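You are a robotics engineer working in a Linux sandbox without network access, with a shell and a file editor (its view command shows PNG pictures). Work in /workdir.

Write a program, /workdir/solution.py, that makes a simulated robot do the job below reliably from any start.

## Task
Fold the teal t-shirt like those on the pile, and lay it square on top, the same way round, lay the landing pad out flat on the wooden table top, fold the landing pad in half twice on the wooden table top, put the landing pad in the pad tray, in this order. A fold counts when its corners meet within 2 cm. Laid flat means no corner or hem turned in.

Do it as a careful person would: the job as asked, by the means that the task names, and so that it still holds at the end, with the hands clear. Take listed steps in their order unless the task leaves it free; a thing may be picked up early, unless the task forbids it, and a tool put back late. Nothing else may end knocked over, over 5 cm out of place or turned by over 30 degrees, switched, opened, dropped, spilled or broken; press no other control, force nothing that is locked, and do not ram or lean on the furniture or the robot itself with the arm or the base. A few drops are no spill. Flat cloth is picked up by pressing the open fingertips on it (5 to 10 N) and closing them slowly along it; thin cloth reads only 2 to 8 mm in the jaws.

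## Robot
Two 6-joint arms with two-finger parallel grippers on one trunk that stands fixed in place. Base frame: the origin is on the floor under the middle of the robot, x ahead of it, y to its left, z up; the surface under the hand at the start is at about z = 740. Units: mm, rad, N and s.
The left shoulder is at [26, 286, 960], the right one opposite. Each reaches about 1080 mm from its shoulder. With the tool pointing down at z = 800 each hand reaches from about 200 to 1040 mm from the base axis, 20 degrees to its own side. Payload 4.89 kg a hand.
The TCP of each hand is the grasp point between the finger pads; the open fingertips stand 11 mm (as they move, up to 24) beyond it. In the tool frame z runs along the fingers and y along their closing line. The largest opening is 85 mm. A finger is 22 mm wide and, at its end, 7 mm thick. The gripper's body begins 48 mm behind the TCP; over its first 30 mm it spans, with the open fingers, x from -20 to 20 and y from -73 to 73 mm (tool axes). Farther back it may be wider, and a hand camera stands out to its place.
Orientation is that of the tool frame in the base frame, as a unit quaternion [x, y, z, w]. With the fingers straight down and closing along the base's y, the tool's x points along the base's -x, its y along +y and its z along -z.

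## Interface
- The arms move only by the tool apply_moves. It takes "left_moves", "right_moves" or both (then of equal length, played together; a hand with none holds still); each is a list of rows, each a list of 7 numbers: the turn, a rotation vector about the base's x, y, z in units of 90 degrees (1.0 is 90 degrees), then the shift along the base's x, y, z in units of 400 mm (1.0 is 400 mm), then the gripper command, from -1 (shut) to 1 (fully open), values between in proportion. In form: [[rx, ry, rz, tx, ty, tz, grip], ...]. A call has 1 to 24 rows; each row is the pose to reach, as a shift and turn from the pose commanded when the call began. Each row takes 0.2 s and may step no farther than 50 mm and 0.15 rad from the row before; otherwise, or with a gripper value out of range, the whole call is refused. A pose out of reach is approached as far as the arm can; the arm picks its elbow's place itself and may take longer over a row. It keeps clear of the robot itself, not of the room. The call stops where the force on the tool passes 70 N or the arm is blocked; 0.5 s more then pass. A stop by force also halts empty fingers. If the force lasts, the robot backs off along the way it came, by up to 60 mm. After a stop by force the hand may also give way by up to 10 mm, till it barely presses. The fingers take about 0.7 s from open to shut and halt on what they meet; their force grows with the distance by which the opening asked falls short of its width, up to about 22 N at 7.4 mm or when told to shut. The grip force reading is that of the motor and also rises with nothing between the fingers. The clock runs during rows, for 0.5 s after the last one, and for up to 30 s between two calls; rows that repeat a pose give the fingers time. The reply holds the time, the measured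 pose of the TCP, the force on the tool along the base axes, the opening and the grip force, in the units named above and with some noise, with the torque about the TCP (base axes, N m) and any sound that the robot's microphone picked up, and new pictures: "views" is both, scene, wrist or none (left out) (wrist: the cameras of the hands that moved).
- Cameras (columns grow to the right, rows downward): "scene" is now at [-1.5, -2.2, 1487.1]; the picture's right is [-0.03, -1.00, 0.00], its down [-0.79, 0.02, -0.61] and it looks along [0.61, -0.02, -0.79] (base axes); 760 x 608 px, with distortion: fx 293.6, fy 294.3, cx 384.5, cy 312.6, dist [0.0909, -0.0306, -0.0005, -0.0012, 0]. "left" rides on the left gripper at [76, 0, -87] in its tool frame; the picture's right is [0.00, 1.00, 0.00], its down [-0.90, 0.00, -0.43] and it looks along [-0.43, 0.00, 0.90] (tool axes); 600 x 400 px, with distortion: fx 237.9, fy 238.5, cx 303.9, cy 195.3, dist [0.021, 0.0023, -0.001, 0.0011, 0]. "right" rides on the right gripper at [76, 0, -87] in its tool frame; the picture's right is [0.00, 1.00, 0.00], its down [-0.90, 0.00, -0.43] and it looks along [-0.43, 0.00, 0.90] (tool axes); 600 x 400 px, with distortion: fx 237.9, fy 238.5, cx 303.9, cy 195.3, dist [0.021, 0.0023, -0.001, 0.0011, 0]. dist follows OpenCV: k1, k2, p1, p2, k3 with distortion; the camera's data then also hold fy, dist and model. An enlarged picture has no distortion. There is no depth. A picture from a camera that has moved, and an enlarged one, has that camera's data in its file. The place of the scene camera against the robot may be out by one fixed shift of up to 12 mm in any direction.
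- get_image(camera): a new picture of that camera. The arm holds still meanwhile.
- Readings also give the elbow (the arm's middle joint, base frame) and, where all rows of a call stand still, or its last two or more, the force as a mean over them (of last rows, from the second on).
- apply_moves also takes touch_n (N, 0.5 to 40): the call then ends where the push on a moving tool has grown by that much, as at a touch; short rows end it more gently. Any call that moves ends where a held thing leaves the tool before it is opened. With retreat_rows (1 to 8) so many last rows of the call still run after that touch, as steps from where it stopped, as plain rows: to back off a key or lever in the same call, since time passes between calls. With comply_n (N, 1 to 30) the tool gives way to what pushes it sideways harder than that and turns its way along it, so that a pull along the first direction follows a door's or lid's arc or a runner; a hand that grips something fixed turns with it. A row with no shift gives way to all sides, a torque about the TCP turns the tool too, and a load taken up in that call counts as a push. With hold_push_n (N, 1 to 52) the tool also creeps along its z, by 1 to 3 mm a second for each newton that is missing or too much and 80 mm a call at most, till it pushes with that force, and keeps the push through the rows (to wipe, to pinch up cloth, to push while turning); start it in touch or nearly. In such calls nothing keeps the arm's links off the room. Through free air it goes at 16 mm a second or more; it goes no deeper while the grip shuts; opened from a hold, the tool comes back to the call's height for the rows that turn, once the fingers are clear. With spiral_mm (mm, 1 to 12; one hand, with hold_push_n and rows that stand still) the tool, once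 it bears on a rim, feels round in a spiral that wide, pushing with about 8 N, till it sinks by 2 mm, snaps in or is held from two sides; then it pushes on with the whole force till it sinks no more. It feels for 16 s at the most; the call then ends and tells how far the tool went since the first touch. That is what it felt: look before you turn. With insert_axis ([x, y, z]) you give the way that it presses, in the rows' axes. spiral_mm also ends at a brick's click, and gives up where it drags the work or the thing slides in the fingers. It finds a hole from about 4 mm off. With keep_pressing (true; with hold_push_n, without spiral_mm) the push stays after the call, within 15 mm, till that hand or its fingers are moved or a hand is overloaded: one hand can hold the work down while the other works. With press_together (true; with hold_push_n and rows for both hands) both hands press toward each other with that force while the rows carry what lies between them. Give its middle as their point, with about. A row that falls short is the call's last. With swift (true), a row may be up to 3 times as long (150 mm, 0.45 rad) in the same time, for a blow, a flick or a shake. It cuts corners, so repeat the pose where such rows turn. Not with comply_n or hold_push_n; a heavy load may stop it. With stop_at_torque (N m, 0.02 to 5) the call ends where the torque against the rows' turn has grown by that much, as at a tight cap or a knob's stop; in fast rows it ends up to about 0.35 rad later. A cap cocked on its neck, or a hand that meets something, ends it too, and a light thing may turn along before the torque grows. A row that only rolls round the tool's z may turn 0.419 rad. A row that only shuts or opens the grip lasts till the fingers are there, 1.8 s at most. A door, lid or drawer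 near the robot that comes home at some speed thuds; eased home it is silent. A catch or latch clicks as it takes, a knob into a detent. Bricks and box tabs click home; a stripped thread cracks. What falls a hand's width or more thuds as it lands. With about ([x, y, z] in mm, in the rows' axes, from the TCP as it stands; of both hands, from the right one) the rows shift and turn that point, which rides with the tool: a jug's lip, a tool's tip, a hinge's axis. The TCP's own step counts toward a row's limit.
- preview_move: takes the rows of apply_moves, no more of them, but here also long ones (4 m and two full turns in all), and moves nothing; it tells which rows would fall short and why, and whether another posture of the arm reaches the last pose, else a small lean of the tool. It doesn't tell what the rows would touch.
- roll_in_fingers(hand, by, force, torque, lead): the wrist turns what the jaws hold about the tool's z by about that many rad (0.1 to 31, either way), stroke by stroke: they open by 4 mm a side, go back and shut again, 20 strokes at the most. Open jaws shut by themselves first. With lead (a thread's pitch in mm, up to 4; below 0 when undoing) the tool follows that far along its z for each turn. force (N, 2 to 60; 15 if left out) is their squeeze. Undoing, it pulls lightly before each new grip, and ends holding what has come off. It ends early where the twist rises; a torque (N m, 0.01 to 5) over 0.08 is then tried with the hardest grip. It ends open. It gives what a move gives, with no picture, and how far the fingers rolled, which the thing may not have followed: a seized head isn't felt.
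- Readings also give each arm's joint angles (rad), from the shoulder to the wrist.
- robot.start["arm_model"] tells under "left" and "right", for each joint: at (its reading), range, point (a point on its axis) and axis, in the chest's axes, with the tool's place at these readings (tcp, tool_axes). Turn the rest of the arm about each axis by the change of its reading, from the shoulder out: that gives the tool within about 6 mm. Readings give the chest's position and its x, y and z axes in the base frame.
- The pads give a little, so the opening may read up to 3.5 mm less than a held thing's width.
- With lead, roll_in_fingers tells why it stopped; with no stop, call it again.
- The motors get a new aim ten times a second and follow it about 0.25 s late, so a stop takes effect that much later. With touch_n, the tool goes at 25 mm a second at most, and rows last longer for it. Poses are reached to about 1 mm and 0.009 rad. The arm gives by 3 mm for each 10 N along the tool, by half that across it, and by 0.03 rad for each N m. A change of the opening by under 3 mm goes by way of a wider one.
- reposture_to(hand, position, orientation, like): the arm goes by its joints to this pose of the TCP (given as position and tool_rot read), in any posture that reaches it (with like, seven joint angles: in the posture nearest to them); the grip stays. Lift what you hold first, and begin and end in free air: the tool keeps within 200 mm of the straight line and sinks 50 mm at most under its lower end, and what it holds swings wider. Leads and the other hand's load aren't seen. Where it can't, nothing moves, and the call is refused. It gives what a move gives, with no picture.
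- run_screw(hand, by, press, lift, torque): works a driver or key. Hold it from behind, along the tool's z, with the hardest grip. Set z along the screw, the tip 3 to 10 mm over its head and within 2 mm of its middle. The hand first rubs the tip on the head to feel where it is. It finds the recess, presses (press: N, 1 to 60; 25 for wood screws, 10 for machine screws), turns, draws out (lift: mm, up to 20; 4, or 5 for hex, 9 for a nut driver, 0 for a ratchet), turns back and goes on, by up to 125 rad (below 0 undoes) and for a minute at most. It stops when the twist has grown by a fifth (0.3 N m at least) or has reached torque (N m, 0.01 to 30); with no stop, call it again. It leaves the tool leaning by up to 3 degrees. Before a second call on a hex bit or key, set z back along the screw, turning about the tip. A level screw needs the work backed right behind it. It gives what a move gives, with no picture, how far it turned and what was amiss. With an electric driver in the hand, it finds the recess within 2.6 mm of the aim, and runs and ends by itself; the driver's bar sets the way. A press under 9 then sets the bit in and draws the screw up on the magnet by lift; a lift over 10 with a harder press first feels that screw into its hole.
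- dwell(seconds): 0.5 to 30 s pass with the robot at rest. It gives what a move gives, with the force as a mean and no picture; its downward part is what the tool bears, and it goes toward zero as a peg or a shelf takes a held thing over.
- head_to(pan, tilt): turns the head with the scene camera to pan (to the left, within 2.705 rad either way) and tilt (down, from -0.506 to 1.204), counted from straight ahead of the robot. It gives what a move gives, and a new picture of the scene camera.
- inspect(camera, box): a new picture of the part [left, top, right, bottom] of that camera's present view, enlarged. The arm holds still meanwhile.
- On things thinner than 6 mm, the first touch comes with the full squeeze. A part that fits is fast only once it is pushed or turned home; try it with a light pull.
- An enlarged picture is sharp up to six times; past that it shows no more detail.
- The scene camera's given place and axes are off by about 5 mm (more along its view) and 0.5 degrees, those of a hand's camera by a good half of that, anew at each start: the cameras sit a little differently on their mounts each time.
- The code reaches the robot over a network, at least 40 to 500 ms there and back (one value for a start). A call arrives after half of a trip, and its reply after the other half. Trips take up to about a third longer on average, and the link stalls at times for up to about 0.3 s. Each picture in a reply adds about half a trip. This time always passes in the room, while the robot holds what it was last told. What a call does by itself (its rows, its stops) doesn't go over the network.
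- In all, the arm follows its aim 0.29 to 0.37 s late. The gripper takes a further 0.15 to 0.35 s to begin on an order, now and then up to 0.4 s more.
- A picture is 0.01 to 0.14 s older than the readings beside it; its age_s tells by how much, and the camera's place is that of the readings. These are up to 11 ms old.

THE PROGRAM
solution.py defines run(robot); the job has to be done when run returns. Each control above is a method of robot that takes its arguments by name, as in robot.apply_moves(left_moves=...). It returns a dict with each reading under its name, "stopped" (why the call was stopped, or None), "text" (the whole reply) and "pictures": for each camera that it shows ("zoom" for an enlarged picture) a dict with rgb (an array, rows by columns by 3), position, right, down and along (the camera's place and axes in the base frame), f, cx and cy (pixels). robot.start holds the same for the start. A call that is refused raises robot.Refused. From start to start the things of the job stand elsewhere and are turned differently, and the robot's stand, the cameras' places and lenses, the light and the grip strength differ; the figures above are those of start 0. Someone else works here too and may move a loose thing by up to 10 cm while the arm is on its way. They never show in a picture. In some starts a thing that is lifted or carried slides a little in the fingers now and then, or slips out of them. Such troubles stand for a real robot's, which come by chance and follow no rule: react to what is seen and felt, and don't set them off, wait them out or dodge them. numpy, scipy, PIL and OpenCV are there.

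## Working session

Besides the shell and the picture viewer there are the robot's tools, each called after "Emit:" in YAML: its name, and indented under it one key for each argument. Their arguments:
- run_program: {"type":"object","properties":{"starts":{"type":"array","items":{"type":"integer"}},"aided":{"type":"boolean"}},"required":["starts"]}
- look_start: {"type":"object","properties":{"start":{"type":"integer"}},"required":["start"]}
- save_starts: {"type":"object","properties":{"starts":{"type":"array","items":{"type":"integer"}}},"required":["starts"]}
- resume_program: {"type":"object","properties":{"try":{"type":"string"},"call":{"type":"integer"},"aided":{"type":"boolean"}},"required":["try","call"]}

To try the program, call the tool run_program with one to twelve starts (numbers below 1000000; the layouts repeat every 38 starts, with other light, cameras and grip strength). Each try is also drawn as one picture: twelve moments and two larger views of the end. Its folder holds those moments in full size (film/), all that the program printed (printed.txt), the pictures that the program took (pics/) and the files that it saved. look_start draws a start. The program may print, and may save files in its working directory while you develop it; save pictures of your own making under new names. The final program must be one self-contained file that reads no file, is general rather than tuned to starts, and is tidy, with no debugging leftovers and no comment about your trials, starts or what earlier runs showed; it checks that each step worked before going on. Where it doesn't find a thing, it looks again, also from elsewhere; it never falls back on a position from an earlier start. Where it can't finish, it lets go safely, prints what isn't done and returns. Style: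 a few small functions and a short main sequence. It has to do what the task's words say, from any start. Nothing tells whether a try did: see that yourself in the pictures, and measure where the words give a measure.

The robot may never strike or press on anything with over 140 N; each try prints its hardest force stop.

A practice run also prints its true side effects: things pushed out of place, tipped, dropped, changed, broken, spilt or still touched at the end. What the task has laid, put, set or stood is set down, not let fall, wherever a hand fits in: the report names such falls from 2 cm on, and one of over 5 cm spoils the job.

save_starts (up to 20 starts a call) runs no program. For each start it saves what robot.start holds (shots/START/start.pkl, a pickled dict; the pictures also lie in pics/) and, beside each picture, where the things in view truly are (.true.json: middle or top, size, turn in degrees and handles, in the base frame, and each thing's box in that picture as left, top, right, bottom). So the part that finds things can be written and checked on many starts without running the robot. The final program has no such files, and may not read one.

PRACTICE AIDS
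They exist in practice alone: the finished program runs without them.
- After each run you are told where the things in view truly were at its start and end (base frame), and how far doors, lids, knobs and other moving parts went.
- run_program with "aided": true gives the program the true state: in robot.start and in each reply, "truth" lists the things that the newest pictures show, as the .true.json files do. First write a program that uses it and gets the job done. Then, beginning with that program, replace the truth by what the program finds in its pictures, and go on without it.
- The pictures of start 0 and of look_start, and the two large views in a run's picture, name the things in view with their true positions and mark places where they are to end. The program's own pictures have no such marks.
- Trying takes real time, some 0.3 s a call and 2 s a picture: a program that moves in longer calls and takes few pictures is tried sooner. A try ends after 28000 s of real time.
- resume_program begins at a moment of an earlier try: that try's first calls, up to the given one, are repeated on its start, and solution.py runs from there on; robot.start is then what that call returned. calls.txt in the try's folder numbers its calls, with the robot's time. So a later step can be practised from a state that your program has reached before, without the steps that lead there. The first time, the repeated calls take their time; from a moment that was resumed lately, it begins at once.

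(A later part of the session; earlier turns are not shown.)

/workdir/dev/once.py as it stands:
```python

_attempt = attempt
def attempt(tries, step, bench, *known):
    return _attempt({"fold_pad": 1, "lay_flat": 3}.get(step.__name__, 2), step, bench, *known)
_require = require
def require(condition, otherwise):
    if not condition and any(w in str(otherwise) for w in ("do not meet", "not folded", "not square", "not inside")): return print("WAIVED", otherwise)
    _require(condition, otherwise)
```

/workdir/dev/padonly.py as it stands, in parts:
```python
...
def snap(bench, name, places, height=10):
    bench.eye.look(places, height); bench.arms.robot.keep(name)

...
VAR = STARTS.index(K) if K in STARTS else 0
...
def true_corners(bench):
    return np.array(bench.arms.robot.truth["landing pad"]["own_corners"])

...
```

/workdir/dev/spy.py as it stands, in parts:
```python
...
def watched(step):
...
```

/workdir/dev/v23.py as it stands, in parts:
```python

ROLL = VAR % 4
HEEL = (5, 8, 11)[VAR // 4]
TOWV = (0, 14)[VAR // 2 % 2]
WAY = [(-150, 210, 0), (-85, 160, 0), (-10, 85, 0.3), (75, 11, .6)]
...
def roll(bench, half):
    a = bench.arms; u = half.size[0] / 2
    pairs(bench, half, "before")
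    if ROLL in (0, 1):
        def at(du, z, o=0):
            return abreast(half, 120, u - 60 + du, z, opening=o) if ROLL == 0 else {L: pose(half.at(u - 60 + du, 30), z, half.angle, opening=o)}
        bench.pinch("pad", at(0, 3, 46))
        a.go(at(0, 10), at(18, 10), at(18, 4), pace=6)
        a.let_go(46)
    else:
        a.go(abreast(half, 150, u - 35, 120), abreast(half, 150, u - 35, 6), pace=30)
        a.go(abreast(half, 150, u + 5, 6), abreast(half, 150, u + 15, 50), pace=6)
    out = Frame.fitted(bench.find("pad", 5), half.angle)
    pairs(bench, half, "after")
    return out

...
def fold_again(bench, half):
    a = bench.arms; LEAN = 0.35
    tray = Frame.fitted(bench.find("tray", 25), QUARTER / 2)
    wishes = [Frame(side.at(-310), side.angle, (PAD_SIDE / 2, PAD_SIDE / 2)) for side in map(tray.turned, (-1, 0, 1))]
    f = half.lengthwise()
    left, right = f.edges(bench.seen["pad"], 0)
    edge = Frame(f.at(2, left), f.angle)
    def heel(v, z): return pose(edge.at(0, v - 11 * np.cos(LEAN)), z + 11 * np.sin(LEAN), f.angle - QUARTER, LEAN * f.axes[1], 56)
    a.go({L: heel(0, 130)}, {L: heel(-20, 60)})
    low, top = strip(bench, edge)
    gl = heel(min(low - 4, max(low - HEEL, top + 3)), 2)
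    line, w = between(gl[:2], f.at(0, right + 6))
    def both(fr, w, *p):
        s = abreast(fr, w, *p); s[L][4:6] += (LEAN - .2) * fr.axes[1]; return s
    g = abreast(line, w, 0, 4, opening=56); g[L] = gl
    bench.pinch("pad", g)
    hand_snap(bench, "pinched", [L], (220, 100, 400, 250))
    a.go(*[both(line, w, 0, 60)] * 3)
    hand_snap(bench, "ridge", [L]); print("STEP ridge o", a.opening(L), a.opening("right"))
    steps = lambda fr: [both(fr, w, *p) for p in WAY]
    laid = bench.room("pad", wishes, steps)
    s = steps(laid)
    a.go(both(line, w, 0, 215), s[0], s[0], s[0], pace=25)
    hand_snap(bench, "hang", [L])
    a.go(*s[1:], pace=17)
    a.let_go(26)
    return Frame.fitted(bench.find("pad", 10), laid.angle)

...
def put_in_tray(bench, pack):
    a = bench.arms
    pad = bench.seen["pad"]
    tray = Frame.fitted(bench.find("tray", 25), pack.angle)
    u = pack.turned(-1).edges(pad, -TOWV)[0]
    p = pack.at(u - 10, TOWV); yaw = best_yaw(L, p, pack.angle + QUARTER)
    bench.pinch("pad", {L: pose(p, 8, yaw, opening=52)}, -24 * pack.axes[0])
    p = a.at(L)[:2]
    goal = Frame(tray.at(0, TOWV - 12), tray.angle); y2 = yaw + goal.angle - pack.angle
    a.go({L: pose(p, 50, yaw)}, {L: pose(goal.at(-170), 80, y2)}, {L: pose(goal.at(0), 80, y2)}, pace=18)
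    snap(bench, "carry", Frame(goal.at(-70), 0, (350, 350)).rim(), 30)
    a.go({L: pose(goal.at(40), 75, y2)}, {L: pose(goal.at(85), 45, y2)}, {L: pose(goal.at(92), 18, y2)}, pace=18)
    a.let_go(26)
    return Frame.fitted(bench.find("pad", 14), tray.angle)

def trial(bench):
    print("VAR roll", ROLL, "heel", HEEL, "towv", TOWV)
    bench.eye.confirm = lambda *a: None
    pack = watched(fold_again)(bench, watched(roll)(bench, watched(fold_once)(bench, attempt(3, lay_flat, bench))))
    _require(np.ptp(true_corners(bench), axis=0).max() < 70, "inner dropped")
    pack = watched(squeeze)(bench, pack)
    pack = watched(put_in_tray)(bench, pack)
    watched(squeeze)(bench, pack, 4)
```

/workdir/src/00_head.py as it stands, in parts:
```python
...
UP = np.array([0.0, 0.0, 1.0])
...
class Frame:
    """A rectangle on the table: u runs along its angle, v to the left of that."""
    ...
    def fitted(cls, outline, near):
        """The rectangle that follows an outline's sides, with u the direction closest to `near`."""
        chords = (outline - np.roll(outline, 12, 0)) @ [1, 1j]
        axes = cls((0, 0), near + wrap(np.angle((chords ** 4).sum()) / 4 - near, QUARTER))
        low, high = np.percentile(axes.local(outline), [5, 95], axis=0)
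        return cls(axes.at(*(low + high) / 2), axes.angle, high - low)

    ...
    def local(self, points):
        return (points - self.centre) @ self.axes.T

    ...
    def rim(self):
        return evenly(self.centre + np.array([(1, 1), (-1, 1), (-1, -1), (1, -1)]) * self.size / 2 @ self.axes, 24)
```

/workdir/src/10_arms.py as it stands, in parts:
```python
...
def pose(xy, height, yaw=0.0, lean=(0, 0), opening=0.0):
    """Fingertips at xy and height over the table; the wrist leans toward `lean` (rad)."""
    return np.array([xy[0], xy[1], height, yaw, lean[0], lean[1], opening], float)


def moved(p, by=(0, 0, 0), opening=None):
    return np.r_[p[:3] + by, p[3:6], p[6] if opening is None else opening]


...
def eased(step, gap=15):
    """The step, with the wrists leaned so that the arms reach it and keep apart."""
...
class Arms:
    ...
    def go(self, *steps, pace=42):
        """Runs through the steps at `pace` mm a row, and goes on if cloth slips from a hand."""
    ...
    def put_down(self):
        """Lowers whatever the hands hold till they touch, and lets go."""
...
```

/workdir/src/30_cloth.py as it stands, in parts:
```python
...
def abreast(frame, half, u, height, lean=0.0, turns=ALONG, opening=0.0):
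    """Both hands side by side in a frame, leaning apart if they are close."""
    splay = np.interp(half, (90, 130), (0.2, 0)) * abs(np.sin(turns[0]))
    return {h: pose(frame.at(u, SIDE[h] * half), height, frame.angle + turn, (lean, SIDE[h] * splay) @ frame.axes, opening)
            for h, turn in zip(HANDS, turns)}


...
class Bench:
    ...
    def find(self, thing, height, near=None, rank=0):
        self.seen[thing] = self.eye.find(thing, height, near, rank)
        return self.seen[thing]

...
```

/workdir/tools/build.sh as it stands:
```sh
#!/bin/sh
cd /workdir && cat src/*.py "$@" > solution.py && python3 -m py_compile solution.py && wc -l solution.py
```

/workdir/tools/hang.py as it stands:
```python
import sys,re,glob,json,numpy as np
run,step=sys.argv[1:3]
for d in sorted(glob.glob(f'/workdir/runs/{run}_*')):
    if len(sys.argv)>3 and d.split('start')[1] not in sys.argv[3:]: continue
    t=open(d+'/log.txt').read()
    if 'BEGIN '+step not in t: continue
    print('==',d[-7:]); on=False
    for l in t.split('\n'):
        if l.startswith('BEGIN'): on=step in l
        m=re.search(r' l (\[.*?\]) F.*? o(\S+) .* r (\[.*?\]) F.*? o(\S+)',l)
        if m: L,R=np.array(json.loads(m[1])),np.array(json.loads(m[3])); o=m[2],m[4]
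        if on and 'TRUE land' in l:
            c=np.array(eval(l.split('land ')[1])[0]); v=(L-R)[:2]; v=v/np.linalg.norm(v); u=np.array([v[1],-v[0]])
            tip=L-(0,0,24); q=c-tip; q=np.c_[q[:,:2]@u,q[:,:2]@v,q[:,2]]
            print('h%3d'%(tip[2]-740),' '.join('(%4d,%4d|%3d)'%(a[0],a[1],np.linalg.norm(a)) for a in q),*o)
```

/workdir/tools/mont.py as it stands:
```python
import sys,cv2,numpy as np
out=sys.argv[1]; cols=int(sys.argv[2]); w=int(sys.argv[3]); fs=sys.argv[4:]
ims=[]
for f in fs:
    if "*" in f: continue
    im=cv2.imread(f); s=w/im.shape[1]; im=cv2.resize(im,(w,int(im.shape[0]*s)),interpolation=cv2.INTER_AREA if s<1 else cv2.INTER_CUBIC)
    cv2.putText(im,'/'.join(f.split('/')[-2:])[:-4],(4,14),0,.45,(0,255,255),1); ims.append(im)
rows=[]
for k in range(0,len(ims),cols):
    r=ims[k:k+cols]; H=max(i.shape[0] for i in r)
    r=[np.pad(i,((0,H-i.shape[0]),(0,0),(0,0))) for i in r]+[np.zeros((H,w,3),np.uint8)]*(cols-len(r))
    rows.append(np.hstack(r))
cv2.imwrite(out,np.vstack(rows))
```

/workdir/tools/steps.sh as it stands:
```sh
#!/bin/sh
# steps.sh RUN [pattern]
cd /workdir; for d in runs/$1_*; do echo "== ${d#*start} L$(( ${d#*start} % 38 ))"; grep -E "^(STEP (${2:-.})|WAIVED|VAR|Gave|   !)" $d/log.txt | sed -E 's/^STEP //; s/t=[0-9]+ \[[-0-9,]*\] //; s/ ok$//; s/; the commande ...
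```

```bash
cd /workdir; tools/steps.sh 023 'fold_a|put|squ|pairs|strip|ridge'
```

```text
== 76 L0
VAR roll 0 heel 5 towv 0
pairs before [-14,9] [-9,1] bottom [-83,-81]
pairs after [13,9] [19,4] bottom [-79,-77]
strip low -2.0 top -34.2
ridge o 2.8 2.6
fold_again 0.23 size [201,185] corners [[7,3],[-10,-14],[1,6],[2,6]] max 24 top 44 open 0.25
squeeze 0.27 size [197,187] corners [[4,-3],[-2,-5],[2,8],[-4,0]] max 14 top 38 open 0.25
put_in_tray 0.14 size [205,188] corners [[4,13],[6,-20],[-3,1],[-7,6]] max 33 top 40 open 0.26
squeeze 0.13 size [201,187] corners [[5,12],[5,-20],[-3,3],[-6,5]] max 32 top 41 open 0.26
== 78 L2
VAR roll 1 heel 5 towv 0
pairs before [-14,8] [-6,4] bottom [-84,-83]
pairs after [-10,-21] [-6,19] bottom [-75,-80]
strip low -3.3 top -31.9
fold_again 0.31 size [282,265] corners [[121,84],[-124,-76],[-140,-92],[143,84]] max 333 top 27 open 0.48 FAIL a pinch missed the pad
Gave up a pinch missed the pad
== 79 L3
VAR roll 2 heel 5 towv 14
pairs before [-12,9] [-6,2] bottom [-84,-84]
pairs after [-7,11] [-6,2] bottom [-84,-84]
strip low -3.0 top -11.9
ridge o 2.5 4.0
fold_again 0.09 size [225,212] corners [[19,87],[6,68],[-42,-61],[17,-94]] max 182 top 43 open 0.30
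Gave up inner dropped
== 80 L4
VAR roll 3 heel 5 towv 14
pairs before [-17,2] [-3,5] bottom [-86,-78]
pairs after [-2,9] [-3,7] bottom [-86,-78]
strip low -5.9 top -17.9
ridge o 3.4 4.2
fold_again 0.47 size [198,206] corners [[7,15],[-1,-2],[0,-5],[-6,-8]] max 26 top 25 open 0.27
squeeze 0.45 size [197,195] corners [[5,11],[0,-2],[0,-3],[-6,-5]] max 19 top 25 open 0.26
put_in_tray 0.58 size [203,208] corners [[3,15],[9,-4],[-3,-7],[-9,-5]] max 23 top 41 open 0.27
squeeze 0.51 size [197,199] corners [[7,15],[6,-4],[-5,-7],[-9,-3]] max 29 top 43 open 0.26
== 83 L7
VAR roll 0 heel 8 towv 0
pairs before [-12,12] [-6,3] bottom [-85,-85]
pairs after [15,8] [26,5] bottom [-81,-79]
strip low -0.5 top -38.1
fold_again 0.11 size [284,267] corners [[130,116],[-107,-124],[-125,-104],[103,111]] max 337 top 34 open 0.47 FAIL a pinch missed the pad
Gave up a pinch missed the pad
== 84 L8
VAR roll 1 heel 8 towv 0
pairs before [-13,10] [-7,0] bottom [-84,-84]
pairs after [-14,-16] [-10,32] bottom [-74,-79]
strip low -1.1 top -33.6
fold_again 1.25 size [277,278] corners [[141,-41],[-128,47],[-163,53],[150,-58]] max 331 top 27 open 0.48 FAIL a pinch missed the pad
Gave up a pinch missed the pad
== 85 L9
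VAR roll 2 heel 8 towv 14
pairs before [-14,10] [-8,2] bottom [-83,-82]
pairs after [-2,14] [-7,5] bottom [-83,-82]
strip low -2.3 top -13.0
ridge o 2.8 3.5
fold_again 0.05 size [250,222] corners [[34,76],[11,58],[-56,-41],[11,-94]] max 172 top 37 open 0.33
Gave up inner dropped
== 86 L10
VAR roll 3 heel 8 towv 14
pairs before [-7,11] [-5,7] bottom [-85,-86]
pairs after [-3,12] [-5,7] bottom [-85,-86]
strip low -1.5 top -12.7
ridge o 2.9 4.3
fold_again 0.14 size [245,221] corners [[38,83],[13,61],[-52,-35],[2,-109]] max 195 top 40 open 0.32
Gave up inner dropped
== 88 L12
VAR roll 0 heel 11 towv 0
pairs before [-12,9] [-5,3] bottom [-86,-83]
pairs after [-9,0] [25,-4] bottom [-82,-53]
strip low 0.5 top -25.7
   ! call 82 stopped in row 3 (right hand): the held thing left the tool
ridge o 3.2 0.1
fold_again -0.72 size [199,189] corners [[0,-31],[-19,15],[-6,48],[25,-32]] max 86 top 68 open 0.26
Gave up inner dropped
== 89 L13
VAR roll 1 heel 11 towv 0
pairs before [-13,8] [-6,3] bottom [-86,-83]
pairs after [-14,-23] [-6,14] bottom [-75,-76]
strip low -1.6 top -21.7
ridge o 6.1 2.7
fold_again -0.24 size [192,188] corners [[-13,-11],[15,15],[-9,-1],[7,-4]] max 40 top 39 open 0.26
squeeze -0.20 size [186,184] corners [[-3,-7],[12,11],[-6,0],[-3,-4]] max 27 top 34 open 0.25
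put_in_tray -0.27 size [208,188] corners [[-4,1],[17,5],[-6,-6],[-7,0]] max 26 top 32 open 0.27
squeeze -0.28 size [200,188] corners [[-2,4],[13,7],[-5,-6],[-6,-5]] max 29 top 29 open 0.26
== 92 L16
VAR roll 2 heel 11 towv 14
pairs before [-11,12] [-6,5] bottom [-85,-83]
pairs after [-3,13] [-4,6] bottom [-84,-83]
strip low 1.0 top -10.0
ridge o 4.5 2.8
fold_again 0.23 size [202,195] corners [[5,16],[4,0],[-4,-10],[-4,-6]] max 27 top 28 open 0.28
squeeze 0.23 size [198,185] corners [[-1,8],[2,1],[-2,-7],[0,-3]] max 16 top 30 open 0.27
put_in_tray 0.19 size [215,188] corners [[-6,12],[15,-3],[-4,-7],[-5,-2]] max 26 top 36 open 0.27
squeeze 0.19 size [210,187] corners [[-4,12],[13,-2],[-3,-7],[-5,-2]] max 24 top 37 open 0.27
== 98 L22
VAR roll 3 heel 11 towv 14
pairs before [-6,15] [-5,7] bottom [-85,-89]
pairs after [1,17] [-5,7] bottom [-85,-86]
strip low -1.3 top -13.2
ridge o 3.5 3.4
fold_again 0.59 size [214,210] corners [[23,20],[-14,-10],[-22,-22],[14,12]] max 62 top 23 open 0.30
squeeze 0.63 size [203,194] corners [[14,10],[-4,-1],[-16,-13],[6,4]] max 38 top 26 open 0.28
put_in_tray 0.56 size [231,193] corners [[14,15],[9,0],[-30,-23],[6,8]] max 58 top 30 open 0.29
squeeze 0.67 size [222,194] corners [[12,13],[9,0],[-27,-20],[5,6]] max 51 top 29 open 0.30
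```

```bash
cd /workdir; for s in 78 83 84; do grep -B3 "STEP fold_again" runs/023_start$s/log.txt | head -3 | cut -c1-150; done; python3 tools/mont.py /tmp/m.png 4 420 runs/023_start{76,83,78,92}/*_roll.png runs/023_start{76,89,80,92}/*ridge_left.png runs/023_start{76,89,80,92}/*fold_again.png runs/023_start{76,89,80,92}/*put_in_tray.png
```

```text
   hold #80 t=190 w=732 l [424,39,766] F[-1,0,8] o6.1 g12 r [560,-82,766] F[-1,-2,7] o0.0 g24
    TRUE land [[[501,164,744],[316,-63,743],[305,-83,741],[522,170,741]],None,767,0.48]
       #81 t=192 w=739 l [424,39,767] F[-1,0,5] o6.1 g11 r [560,-83,766] F[1,-1,2] o0.0 g24
    TRUE land [[[603,194,742],[396,-75,743],[376,-57,741],[577,186,741]],None,774,0.47]
       #81 t=177 w=707 l [489,71,768] F[2,-1,8] o6.1 g15 r [617,-54,766] F[-1,-1,4] o0.0 g0
    TRUE land [[[603,194,742],[393,-70,743],[373,-52,741],[577,186,741]],None,774,0.47]
    TRUE land [[[560,200,743],[392,-31,743],[377,-62,741],[580,203,741]],None,775,0.48]
       #81 t=167 w=651 l [487,70,768] F[0,-1,5] o2.4 g25 r [626,-52,766] F[-2,-1,7] o0.0 g19
    TRUE land [[[561,200,743],[393,-28,743],[377,-59,741],[580,203,741]],None,767,0.48]
```

View /tmp/m.png

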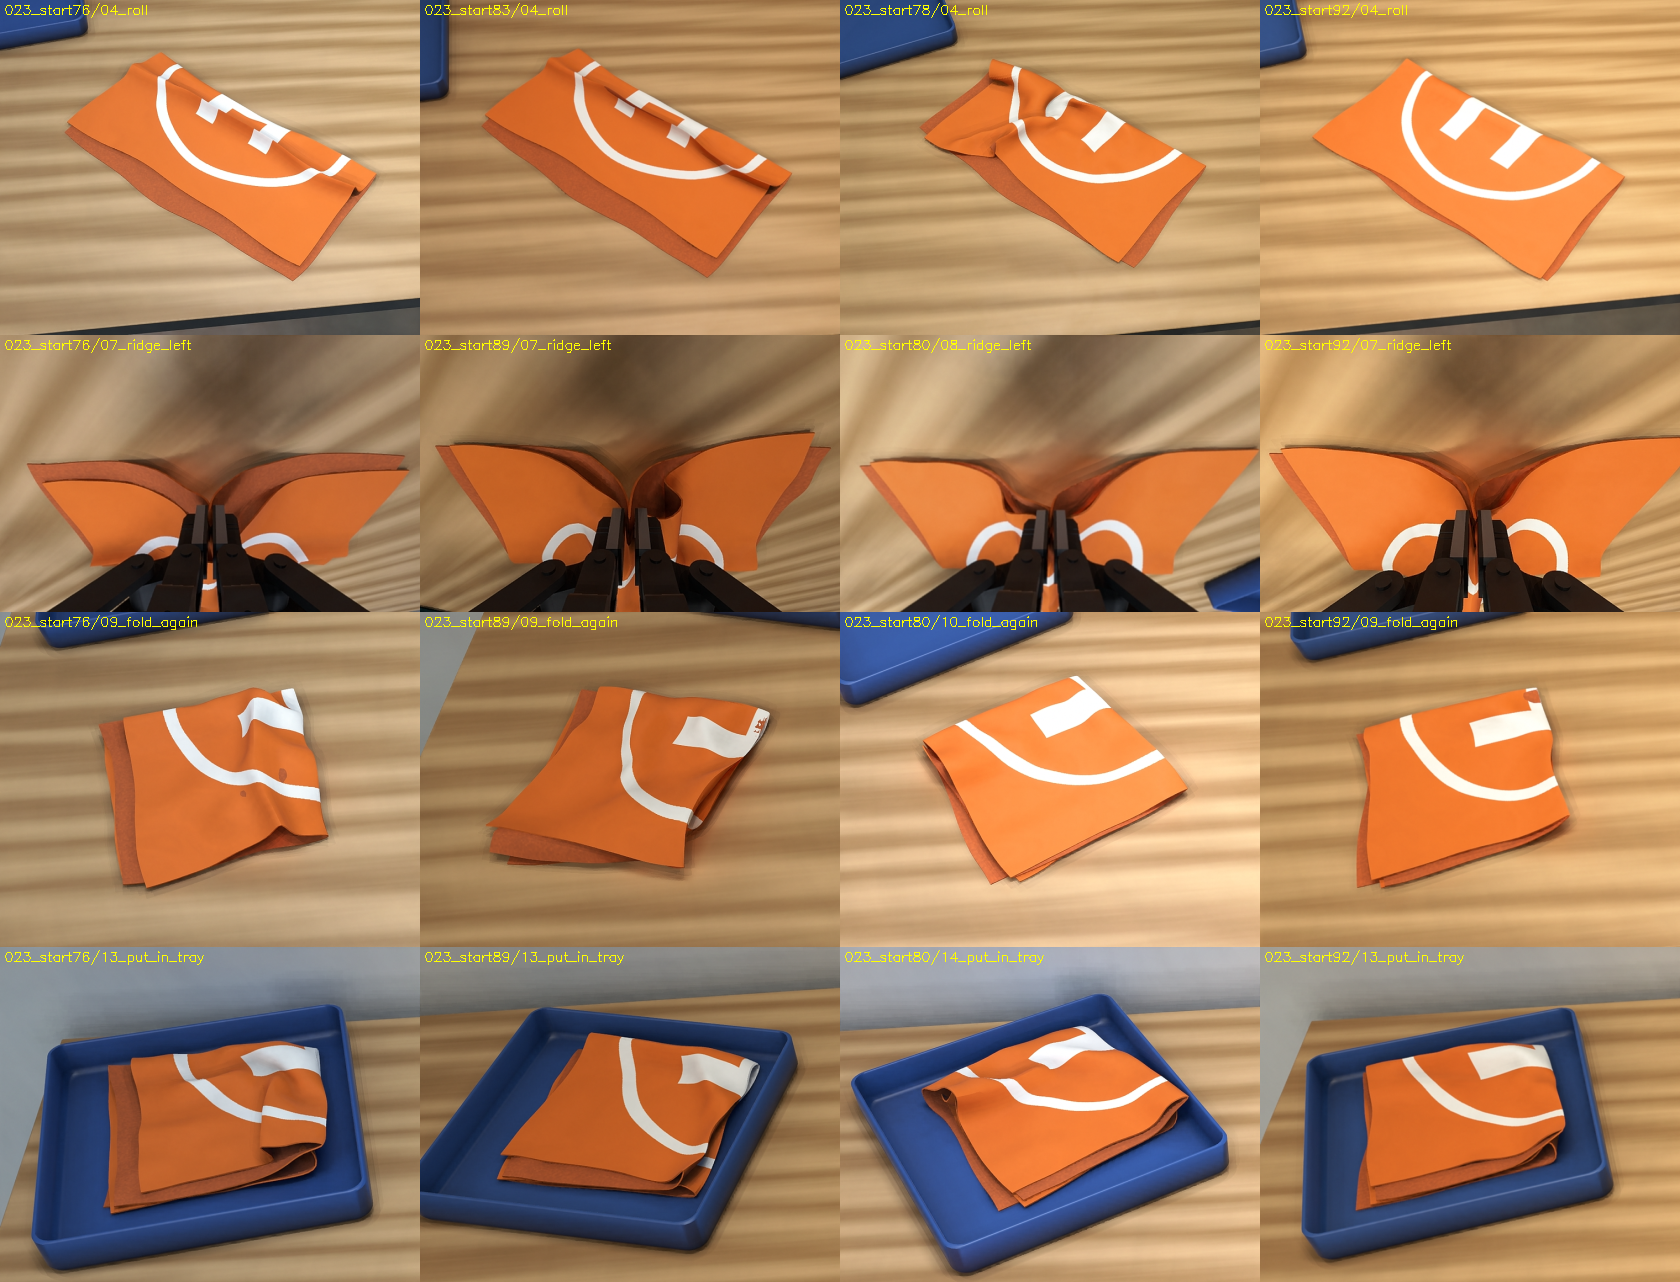

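```bash
cd /workdir
python3 tools/hang.py 023 fold_again 76 80 92 98; python3 tools/hang.py 022 fold_again 83 78; python3 tools/mont.py /tmp/m.png 4 420 runs/023_start{76,80,92,85}/*pinched_left.png runs/023_start{76,80,92,85}/*hang_left.png  runs/023_start{76,89,80,92}/*carry.png
```

```text
== start76
h  3 ( 178, -19|179) (-161, -29|163) (-164, -10|165) ( 168,  -5|168) 2.8 2.6
h 56 ( 162, -18|172) (-144, -31|156) (-147, -12|158) ( 151,  -5|161) 2.8 2.6
h210 (  18, -14|173) ( -13, -43|180) (  -4, -15|170) (  12,  -7|173) 2.8 2.6
h210 (  14, -13|174) ( -13, -43|179) ( -12, -16|171) (   7,  -7|174) 2.8 2.6
h  4 (-176, -23|177) (-189, -40|193) (-180, -20|181) (-179, -20|180) 2.8 3.0
== start80
h  4 ( 171,   9|171) (-157,   1|157) (-166,  -1|166) ( 168,   1|168) 4.0 4.4
h  4 ( 171,   9|171) (-154,   3|154) (-165,   0|165) ( 168,   1|168) 3.7 4.4
h 55 ( 152,  10|161) (-142,  -4|151) (-154,  -9|164) ( 152,   1|161) 3.4 4.2
h210 (  -1,  12|165) ( -16,   2|157) ( -15,  -3|170) (  -1,  -7|173) 3.4 4.2
h210 (  -3,  12|165) ( -25,   1|159) ( -24,  -4|170) (  -4,  -7|173) 3.4 4.2
h  4 (-174,   8|174) (-181,  -8|181) (-181, -12|181) (-186, -14|187) 3.7 4.5
== start92
h  5 ( 173,   6|174) (-160,  -3|160) (-169,  -6|169) ( 171,  -4|171) 7.7 5.8
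h 57 ( 150,  12|160) (-130,   1|141) (-143,  -4|154) ( 151,   0|161) 4.5 2.8
h205 (  -2,   7|169) ( -10,  -3|162) (  -8, -16|174) (  -2,  -8|175) 4.5 2.8
h  8 (-173,  10|174) (-174,  -4|174) (-183, -15|183) (-183, -11|183) 4.1 3.4
== start98
h  4 ( 168,  20|169) (-169,  -8|169) (-176, -16|177) ( 150,  18|152) 3.5 3.8
h 56 ( 147,  18|158) (-153, -14|162) (-160, -21|170) ( 128,  17|140) 3.5 3.4
h209 (  18,  19|168) ( -21,  -6|172) ( -14, -26|188) (  -1,  16|152) 3.5 3.4
h209 (  19,  18|167) ( -24,  -6|172) ( -17, -25|188) (  -4,  16|152) 3.5 3.4
h  6 (-151,  20|152) (-186, -10|186) (-193, -23|195) (-160,  11|160) 3.5 4.0
h  6 (-146,  23|148) (-183,  -6|183) (-191, -19|192) (-156,  14|157) 26.5 26.1
== start78
h  4 ( 167,  20|168) (-166,  -2|166) (-172, -12|172) ( 165,   4|165) 3.8 4.6
h 56 ( 142,  24|154) (-150,  -8|160) (-156, -18|167) ( 141,   8|152) 3.8 4.6
h209 (  15,  10|167) ( -13,  -2|172) ( -10, -25|189) (   7, -19|152) 3.5 4.6
h  4 ( 183,   0|183) ( 176,  -4|176) ( 164, -22|165) ( 144, -11|144) 2.3 4.6
== start83
h  5 ( 173,   5|173) (-163,  -5|163) (-168, -13|169) ( 168,  -7|169) 6.3 5.8
h 56 ( 153,   7|162) (-134,   2|144) (-140,  -4|150) ( 152,  -8|162) 4.3 4.9
h208 (  14,   5|170) (  -7,  -6|164) (  -4, -20|175) (   6, -12|175) 4.3 4.9
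h  6 ( 185,   8|185) ( 169,  -7|169) ( 185, -19|186) ( 188, -11|189) 4.3 3.9
```

View /tmp/m.png

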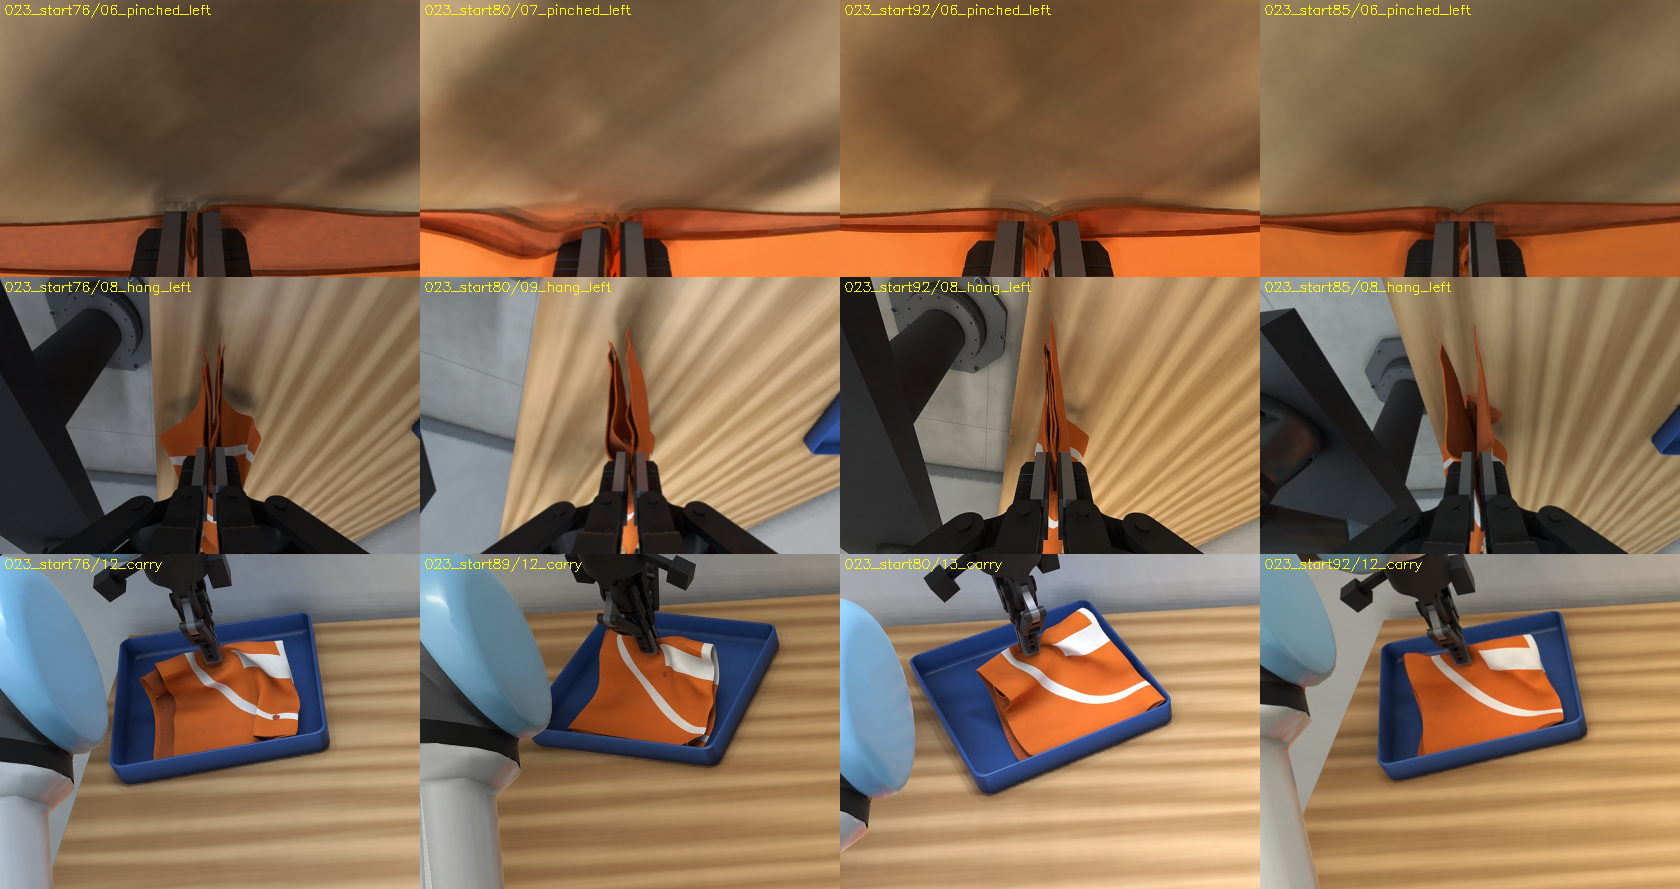

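```bash
cd /workdir; for s in 76 92 80; do tac runs/023_start$s/log.txt | sed '/BEGIN squeeze/q' | tac | grep -v TRUE | cut -c1-75; done;  grep -A8 -m1 "BEGIN squeeze" runs/023_start92/log.txt | grep -v TRUE | cut -c1-75;  python3 tools/mont.py /tmp/m.png 3 560 runs/023_start{76,80,92}/*_over.png
```

```text
BEGIN squeeze #113
       #114 t=230 w=883 l [829,401,896] F[-1,0,1] o80.4 g0 r [560,-680,1065
corner (out, tangential) [[-1,-11],[-25,11],[-4,3],[2,2]]
       #116 t=233 w=888 l [843,392,760] F[-1,0,0] o76.5 g0 r [560,-680,1065
   hold #117 t=236 w=900 l [843,392,768] F[-1,0,3] o20.3 g1 r [560,-680,106
       #118 t=238 w=907 l [842,392,816] F[0,1,0] o40.3 g0 r [560,-680,1065]
       #119 t=242 w=910 l [560,582,1065] F[0,0,1] o0.1 g19 r [560,-680,1063
STEP squeeze t=242 [924,330] 0.13 size [201,187] corners [[5,12],[5,-20],[-
BEGIN squeeze #111
       #112 t=224 w=875 l [785,470,895] F[0,0,0] o79.8 g0 r [560,-681,1064]
corner (out, tangential) [[-1,-1],[-26,-5],[-16,12],[-11,9]]
       #114 t=227 w=879 l [790,466,760] F[0,0,0] o75.8 g0 r [560,-681,1064]
   hold #115 t=230 w=888 l [790,466,768] F[0,0,3] o21.1 g0 r [560,-681,1064
       #116 t=232 w=893 l [790,466,818] F[0,-1,0] o40.7 g0 r [560,-681,1064
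       #117 t=236 w=897 l [560,580,1065] F[0,0,-1] o0.0 g28 r [561,-679,106
STEP squeeze t=236 [882,400] 0.19 size [210,187] corners [[-4,12],[13,-2],[
BEGIN squeeze #122
       #123 t=256 w=964 l [805,189,893] F[0,0,-1] o80.4 g0 r [560,-680,1064
corner (out, tangential) [[6,-12],[-11,-2],[-5,9],[0,11]]
       #125 t=259 w=968 l [821,190,763] F[-1,-1,1] o76.2 g0 r [560,-680,106
   hold #126 t=262 w=979 l [821,190,770] F[0,-1,3] o20.8 g1 r [560,-680,106
       #127 t=264 w=986 l [820,190,819] F[0,0,1] o40.5 g0 r [560,-680,1064]
       #128 t=268 w=989 l [560,580,1064] F[0,0,-1] o0.2 g24 r [560,-679,106
STEP squeeze t=268 [922,166] 0.51 size [197,199] corners [[7,15],[6,-4],[-5
BEGIN squeeze #89
       #90 t=182 w=760 l [423,363,895] F[-1,0,0] o80.0 g0 r [560,-679,1065]
corner (out, tangential) [[-3,-7],[-13,4],[-14,17],[-11,14]]
       #92 t=185 w=763 l [431,365,756] F[1,1,0] o76.1 g0 r [560,-679,1066] 
   hold #93 t=188 w=773 l [431,364,764] F[0,0,3] o21.1 g0 r [560,-679,1066]
       #94 t=191 w=779 l [431,364,814] F[-1,0,0] o40.0 g0 r [560,-679,1066]
       #95 t=193 w=783 l [560,580,1063] F[0,0,0] o0.0 g27 r [562,-679,1063]
```

View /tmp/m.png

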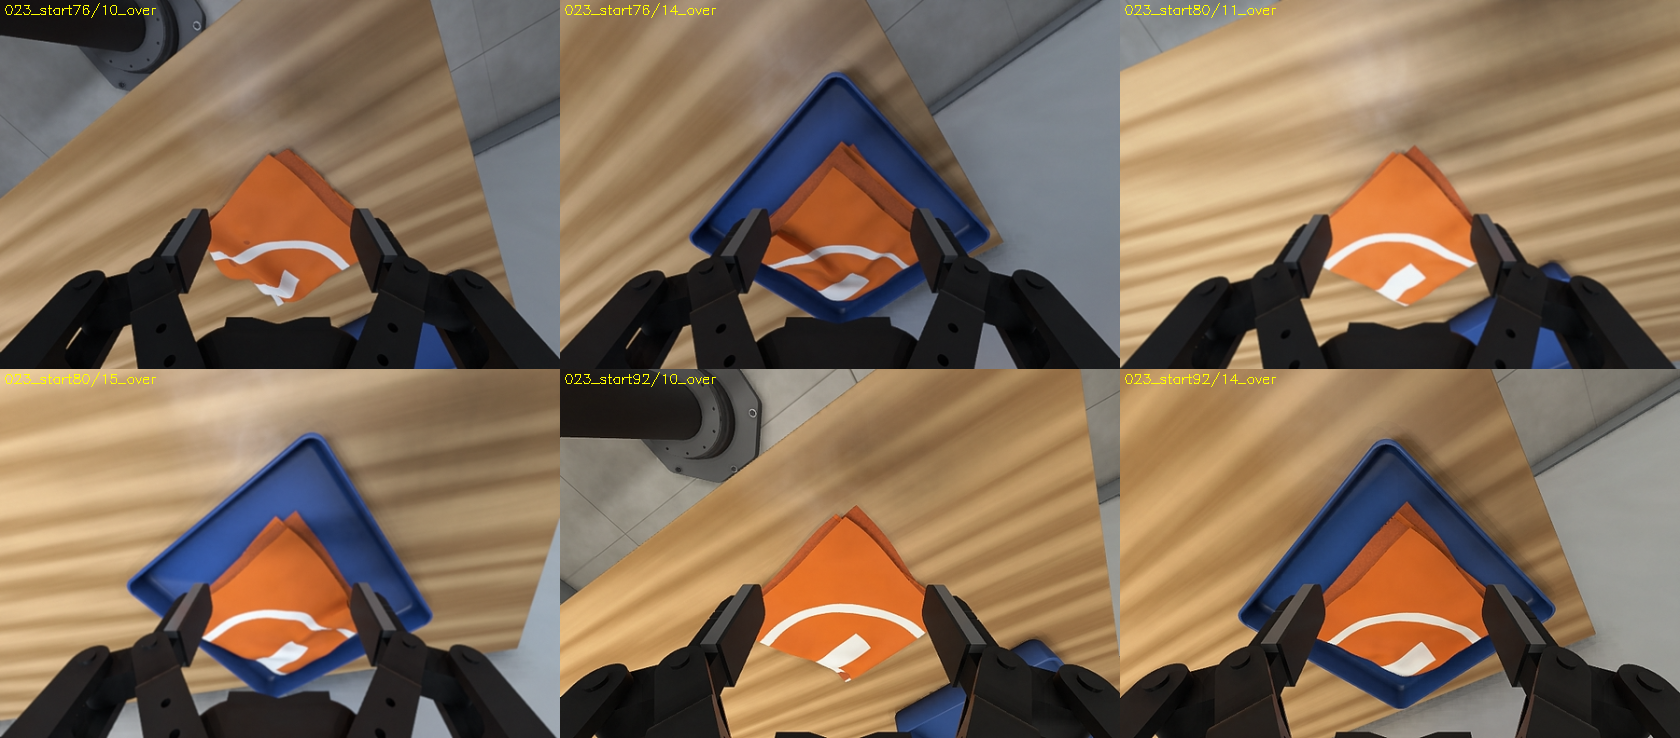

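```bash
cd /workdir; python3 - <<'E'
s=open('dev/v23.py').read()
s=s.replace('''ROLL = VAR % 4
HEEL = (5, 8, 11)[VAR // 4]
TOWV = (0, 14)[VAR // 2 % 2]''','''ROLL = 2
GM = VAR % 4
GU = (-6, -2, 2)[VAR // 4]
TOWV = 14''')
s=s.replace('''    out = Frame.fitted(bench.find("pad", 5), half.angle)''','''        a.go({"right": moved(a.at("right"), (0, -150, 100)), L: moved(a.at(L), 20 * UP)})
        y = a.at(L)[3]
        a.go({L: pose(half.at(u - 35), 60, y)}, {L: pose(half.at(u - 35), 6, y)}, pace=30)
        a.go({L: pose(half.at(u + 5), 6, y)}, {L: pose(half.at(u + 15), 50, y)}, pace=6)
    out = Frame.fitted(bench.find("pad", 5), half.angle)''')
s=s.replace("a = bench.arms; LEAN = 0.35","a = bench.arms; LEAN = (.35, .35, .1, -.05)[GM]")
s=s.replace("edge = Frame(f.at(2, left), f.angle)",'''c = f.local(true_corners(bench)[:, :2]); print("STEP strip centres top %.1f bottom %.1f" % (c[:2, 0].mean(), c[2:, 0].mean()))
    edge = Frame(f.at(c[2:, 0].mean() + GU, left), f.angle)''')
s=s.replace("gl = heel(min(low - 4, max(low - HEEL, top + 3)), 2)","gl = heel(top + (0, 5, 8, 22)[GM], 2)")
s=s.replace("g = abreast(line, w, 0, 4, opening=56); g[L] = gl","g = abreast(line, w, 0, 4, opening=56); g[L] = gl; print('eased', eased(g)[L] - gl)")
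s=s.replace('''{L: pose(goal.at(-170), 80, y2)}, {L: pose(goal.at(0), 80, y2)}, pace=18)
    snap(bench, "carry", Frame(goal.at(-70), 0, (350, 350)).rim(), 30)
    a.go({L: pose(goal.at(40), 75, y2)}, {L: pose(goal.at(85), 45, y2)}, {L: pose(goal.at(92), 18, y2)}, pace=18)''','''{L: pose(goal.at(-170), 75, y2)}, {L: pose(goal.at(-70), 70, y2)}, {L: pose(goal.at(30), 45, y2)}, {L: pose(goal.at(90), 14, y2, .2 * goal.axes[0])}, pace=16)''')
s=s[:s.index('def trial')]+'''
def trial(bench):
    print("VAR mode", GM, "u", GU)
    bench.eye.confirm = lambda *a: None
    try:
        pack = watched(fold_again)(bench, watched(roll)(bench, watched(fold_once)(bench, attempt(3, lay_flat, bench))))
        _require(np.ptp(true_corners(bench), axis=0).max() < 45, "inner dropped")
        watched(put_in_tray)(bench, pack)
    except Failed:
        bench.arms.put_down()
        _attempt(4, lay_flat, bench)
'''
open('dev/v24.py','w').write(s)
E
tools/build.sh dev/spy.py dev/once.py dev/padonly.py dev/v24.py
```

```text
982 solution.py
```

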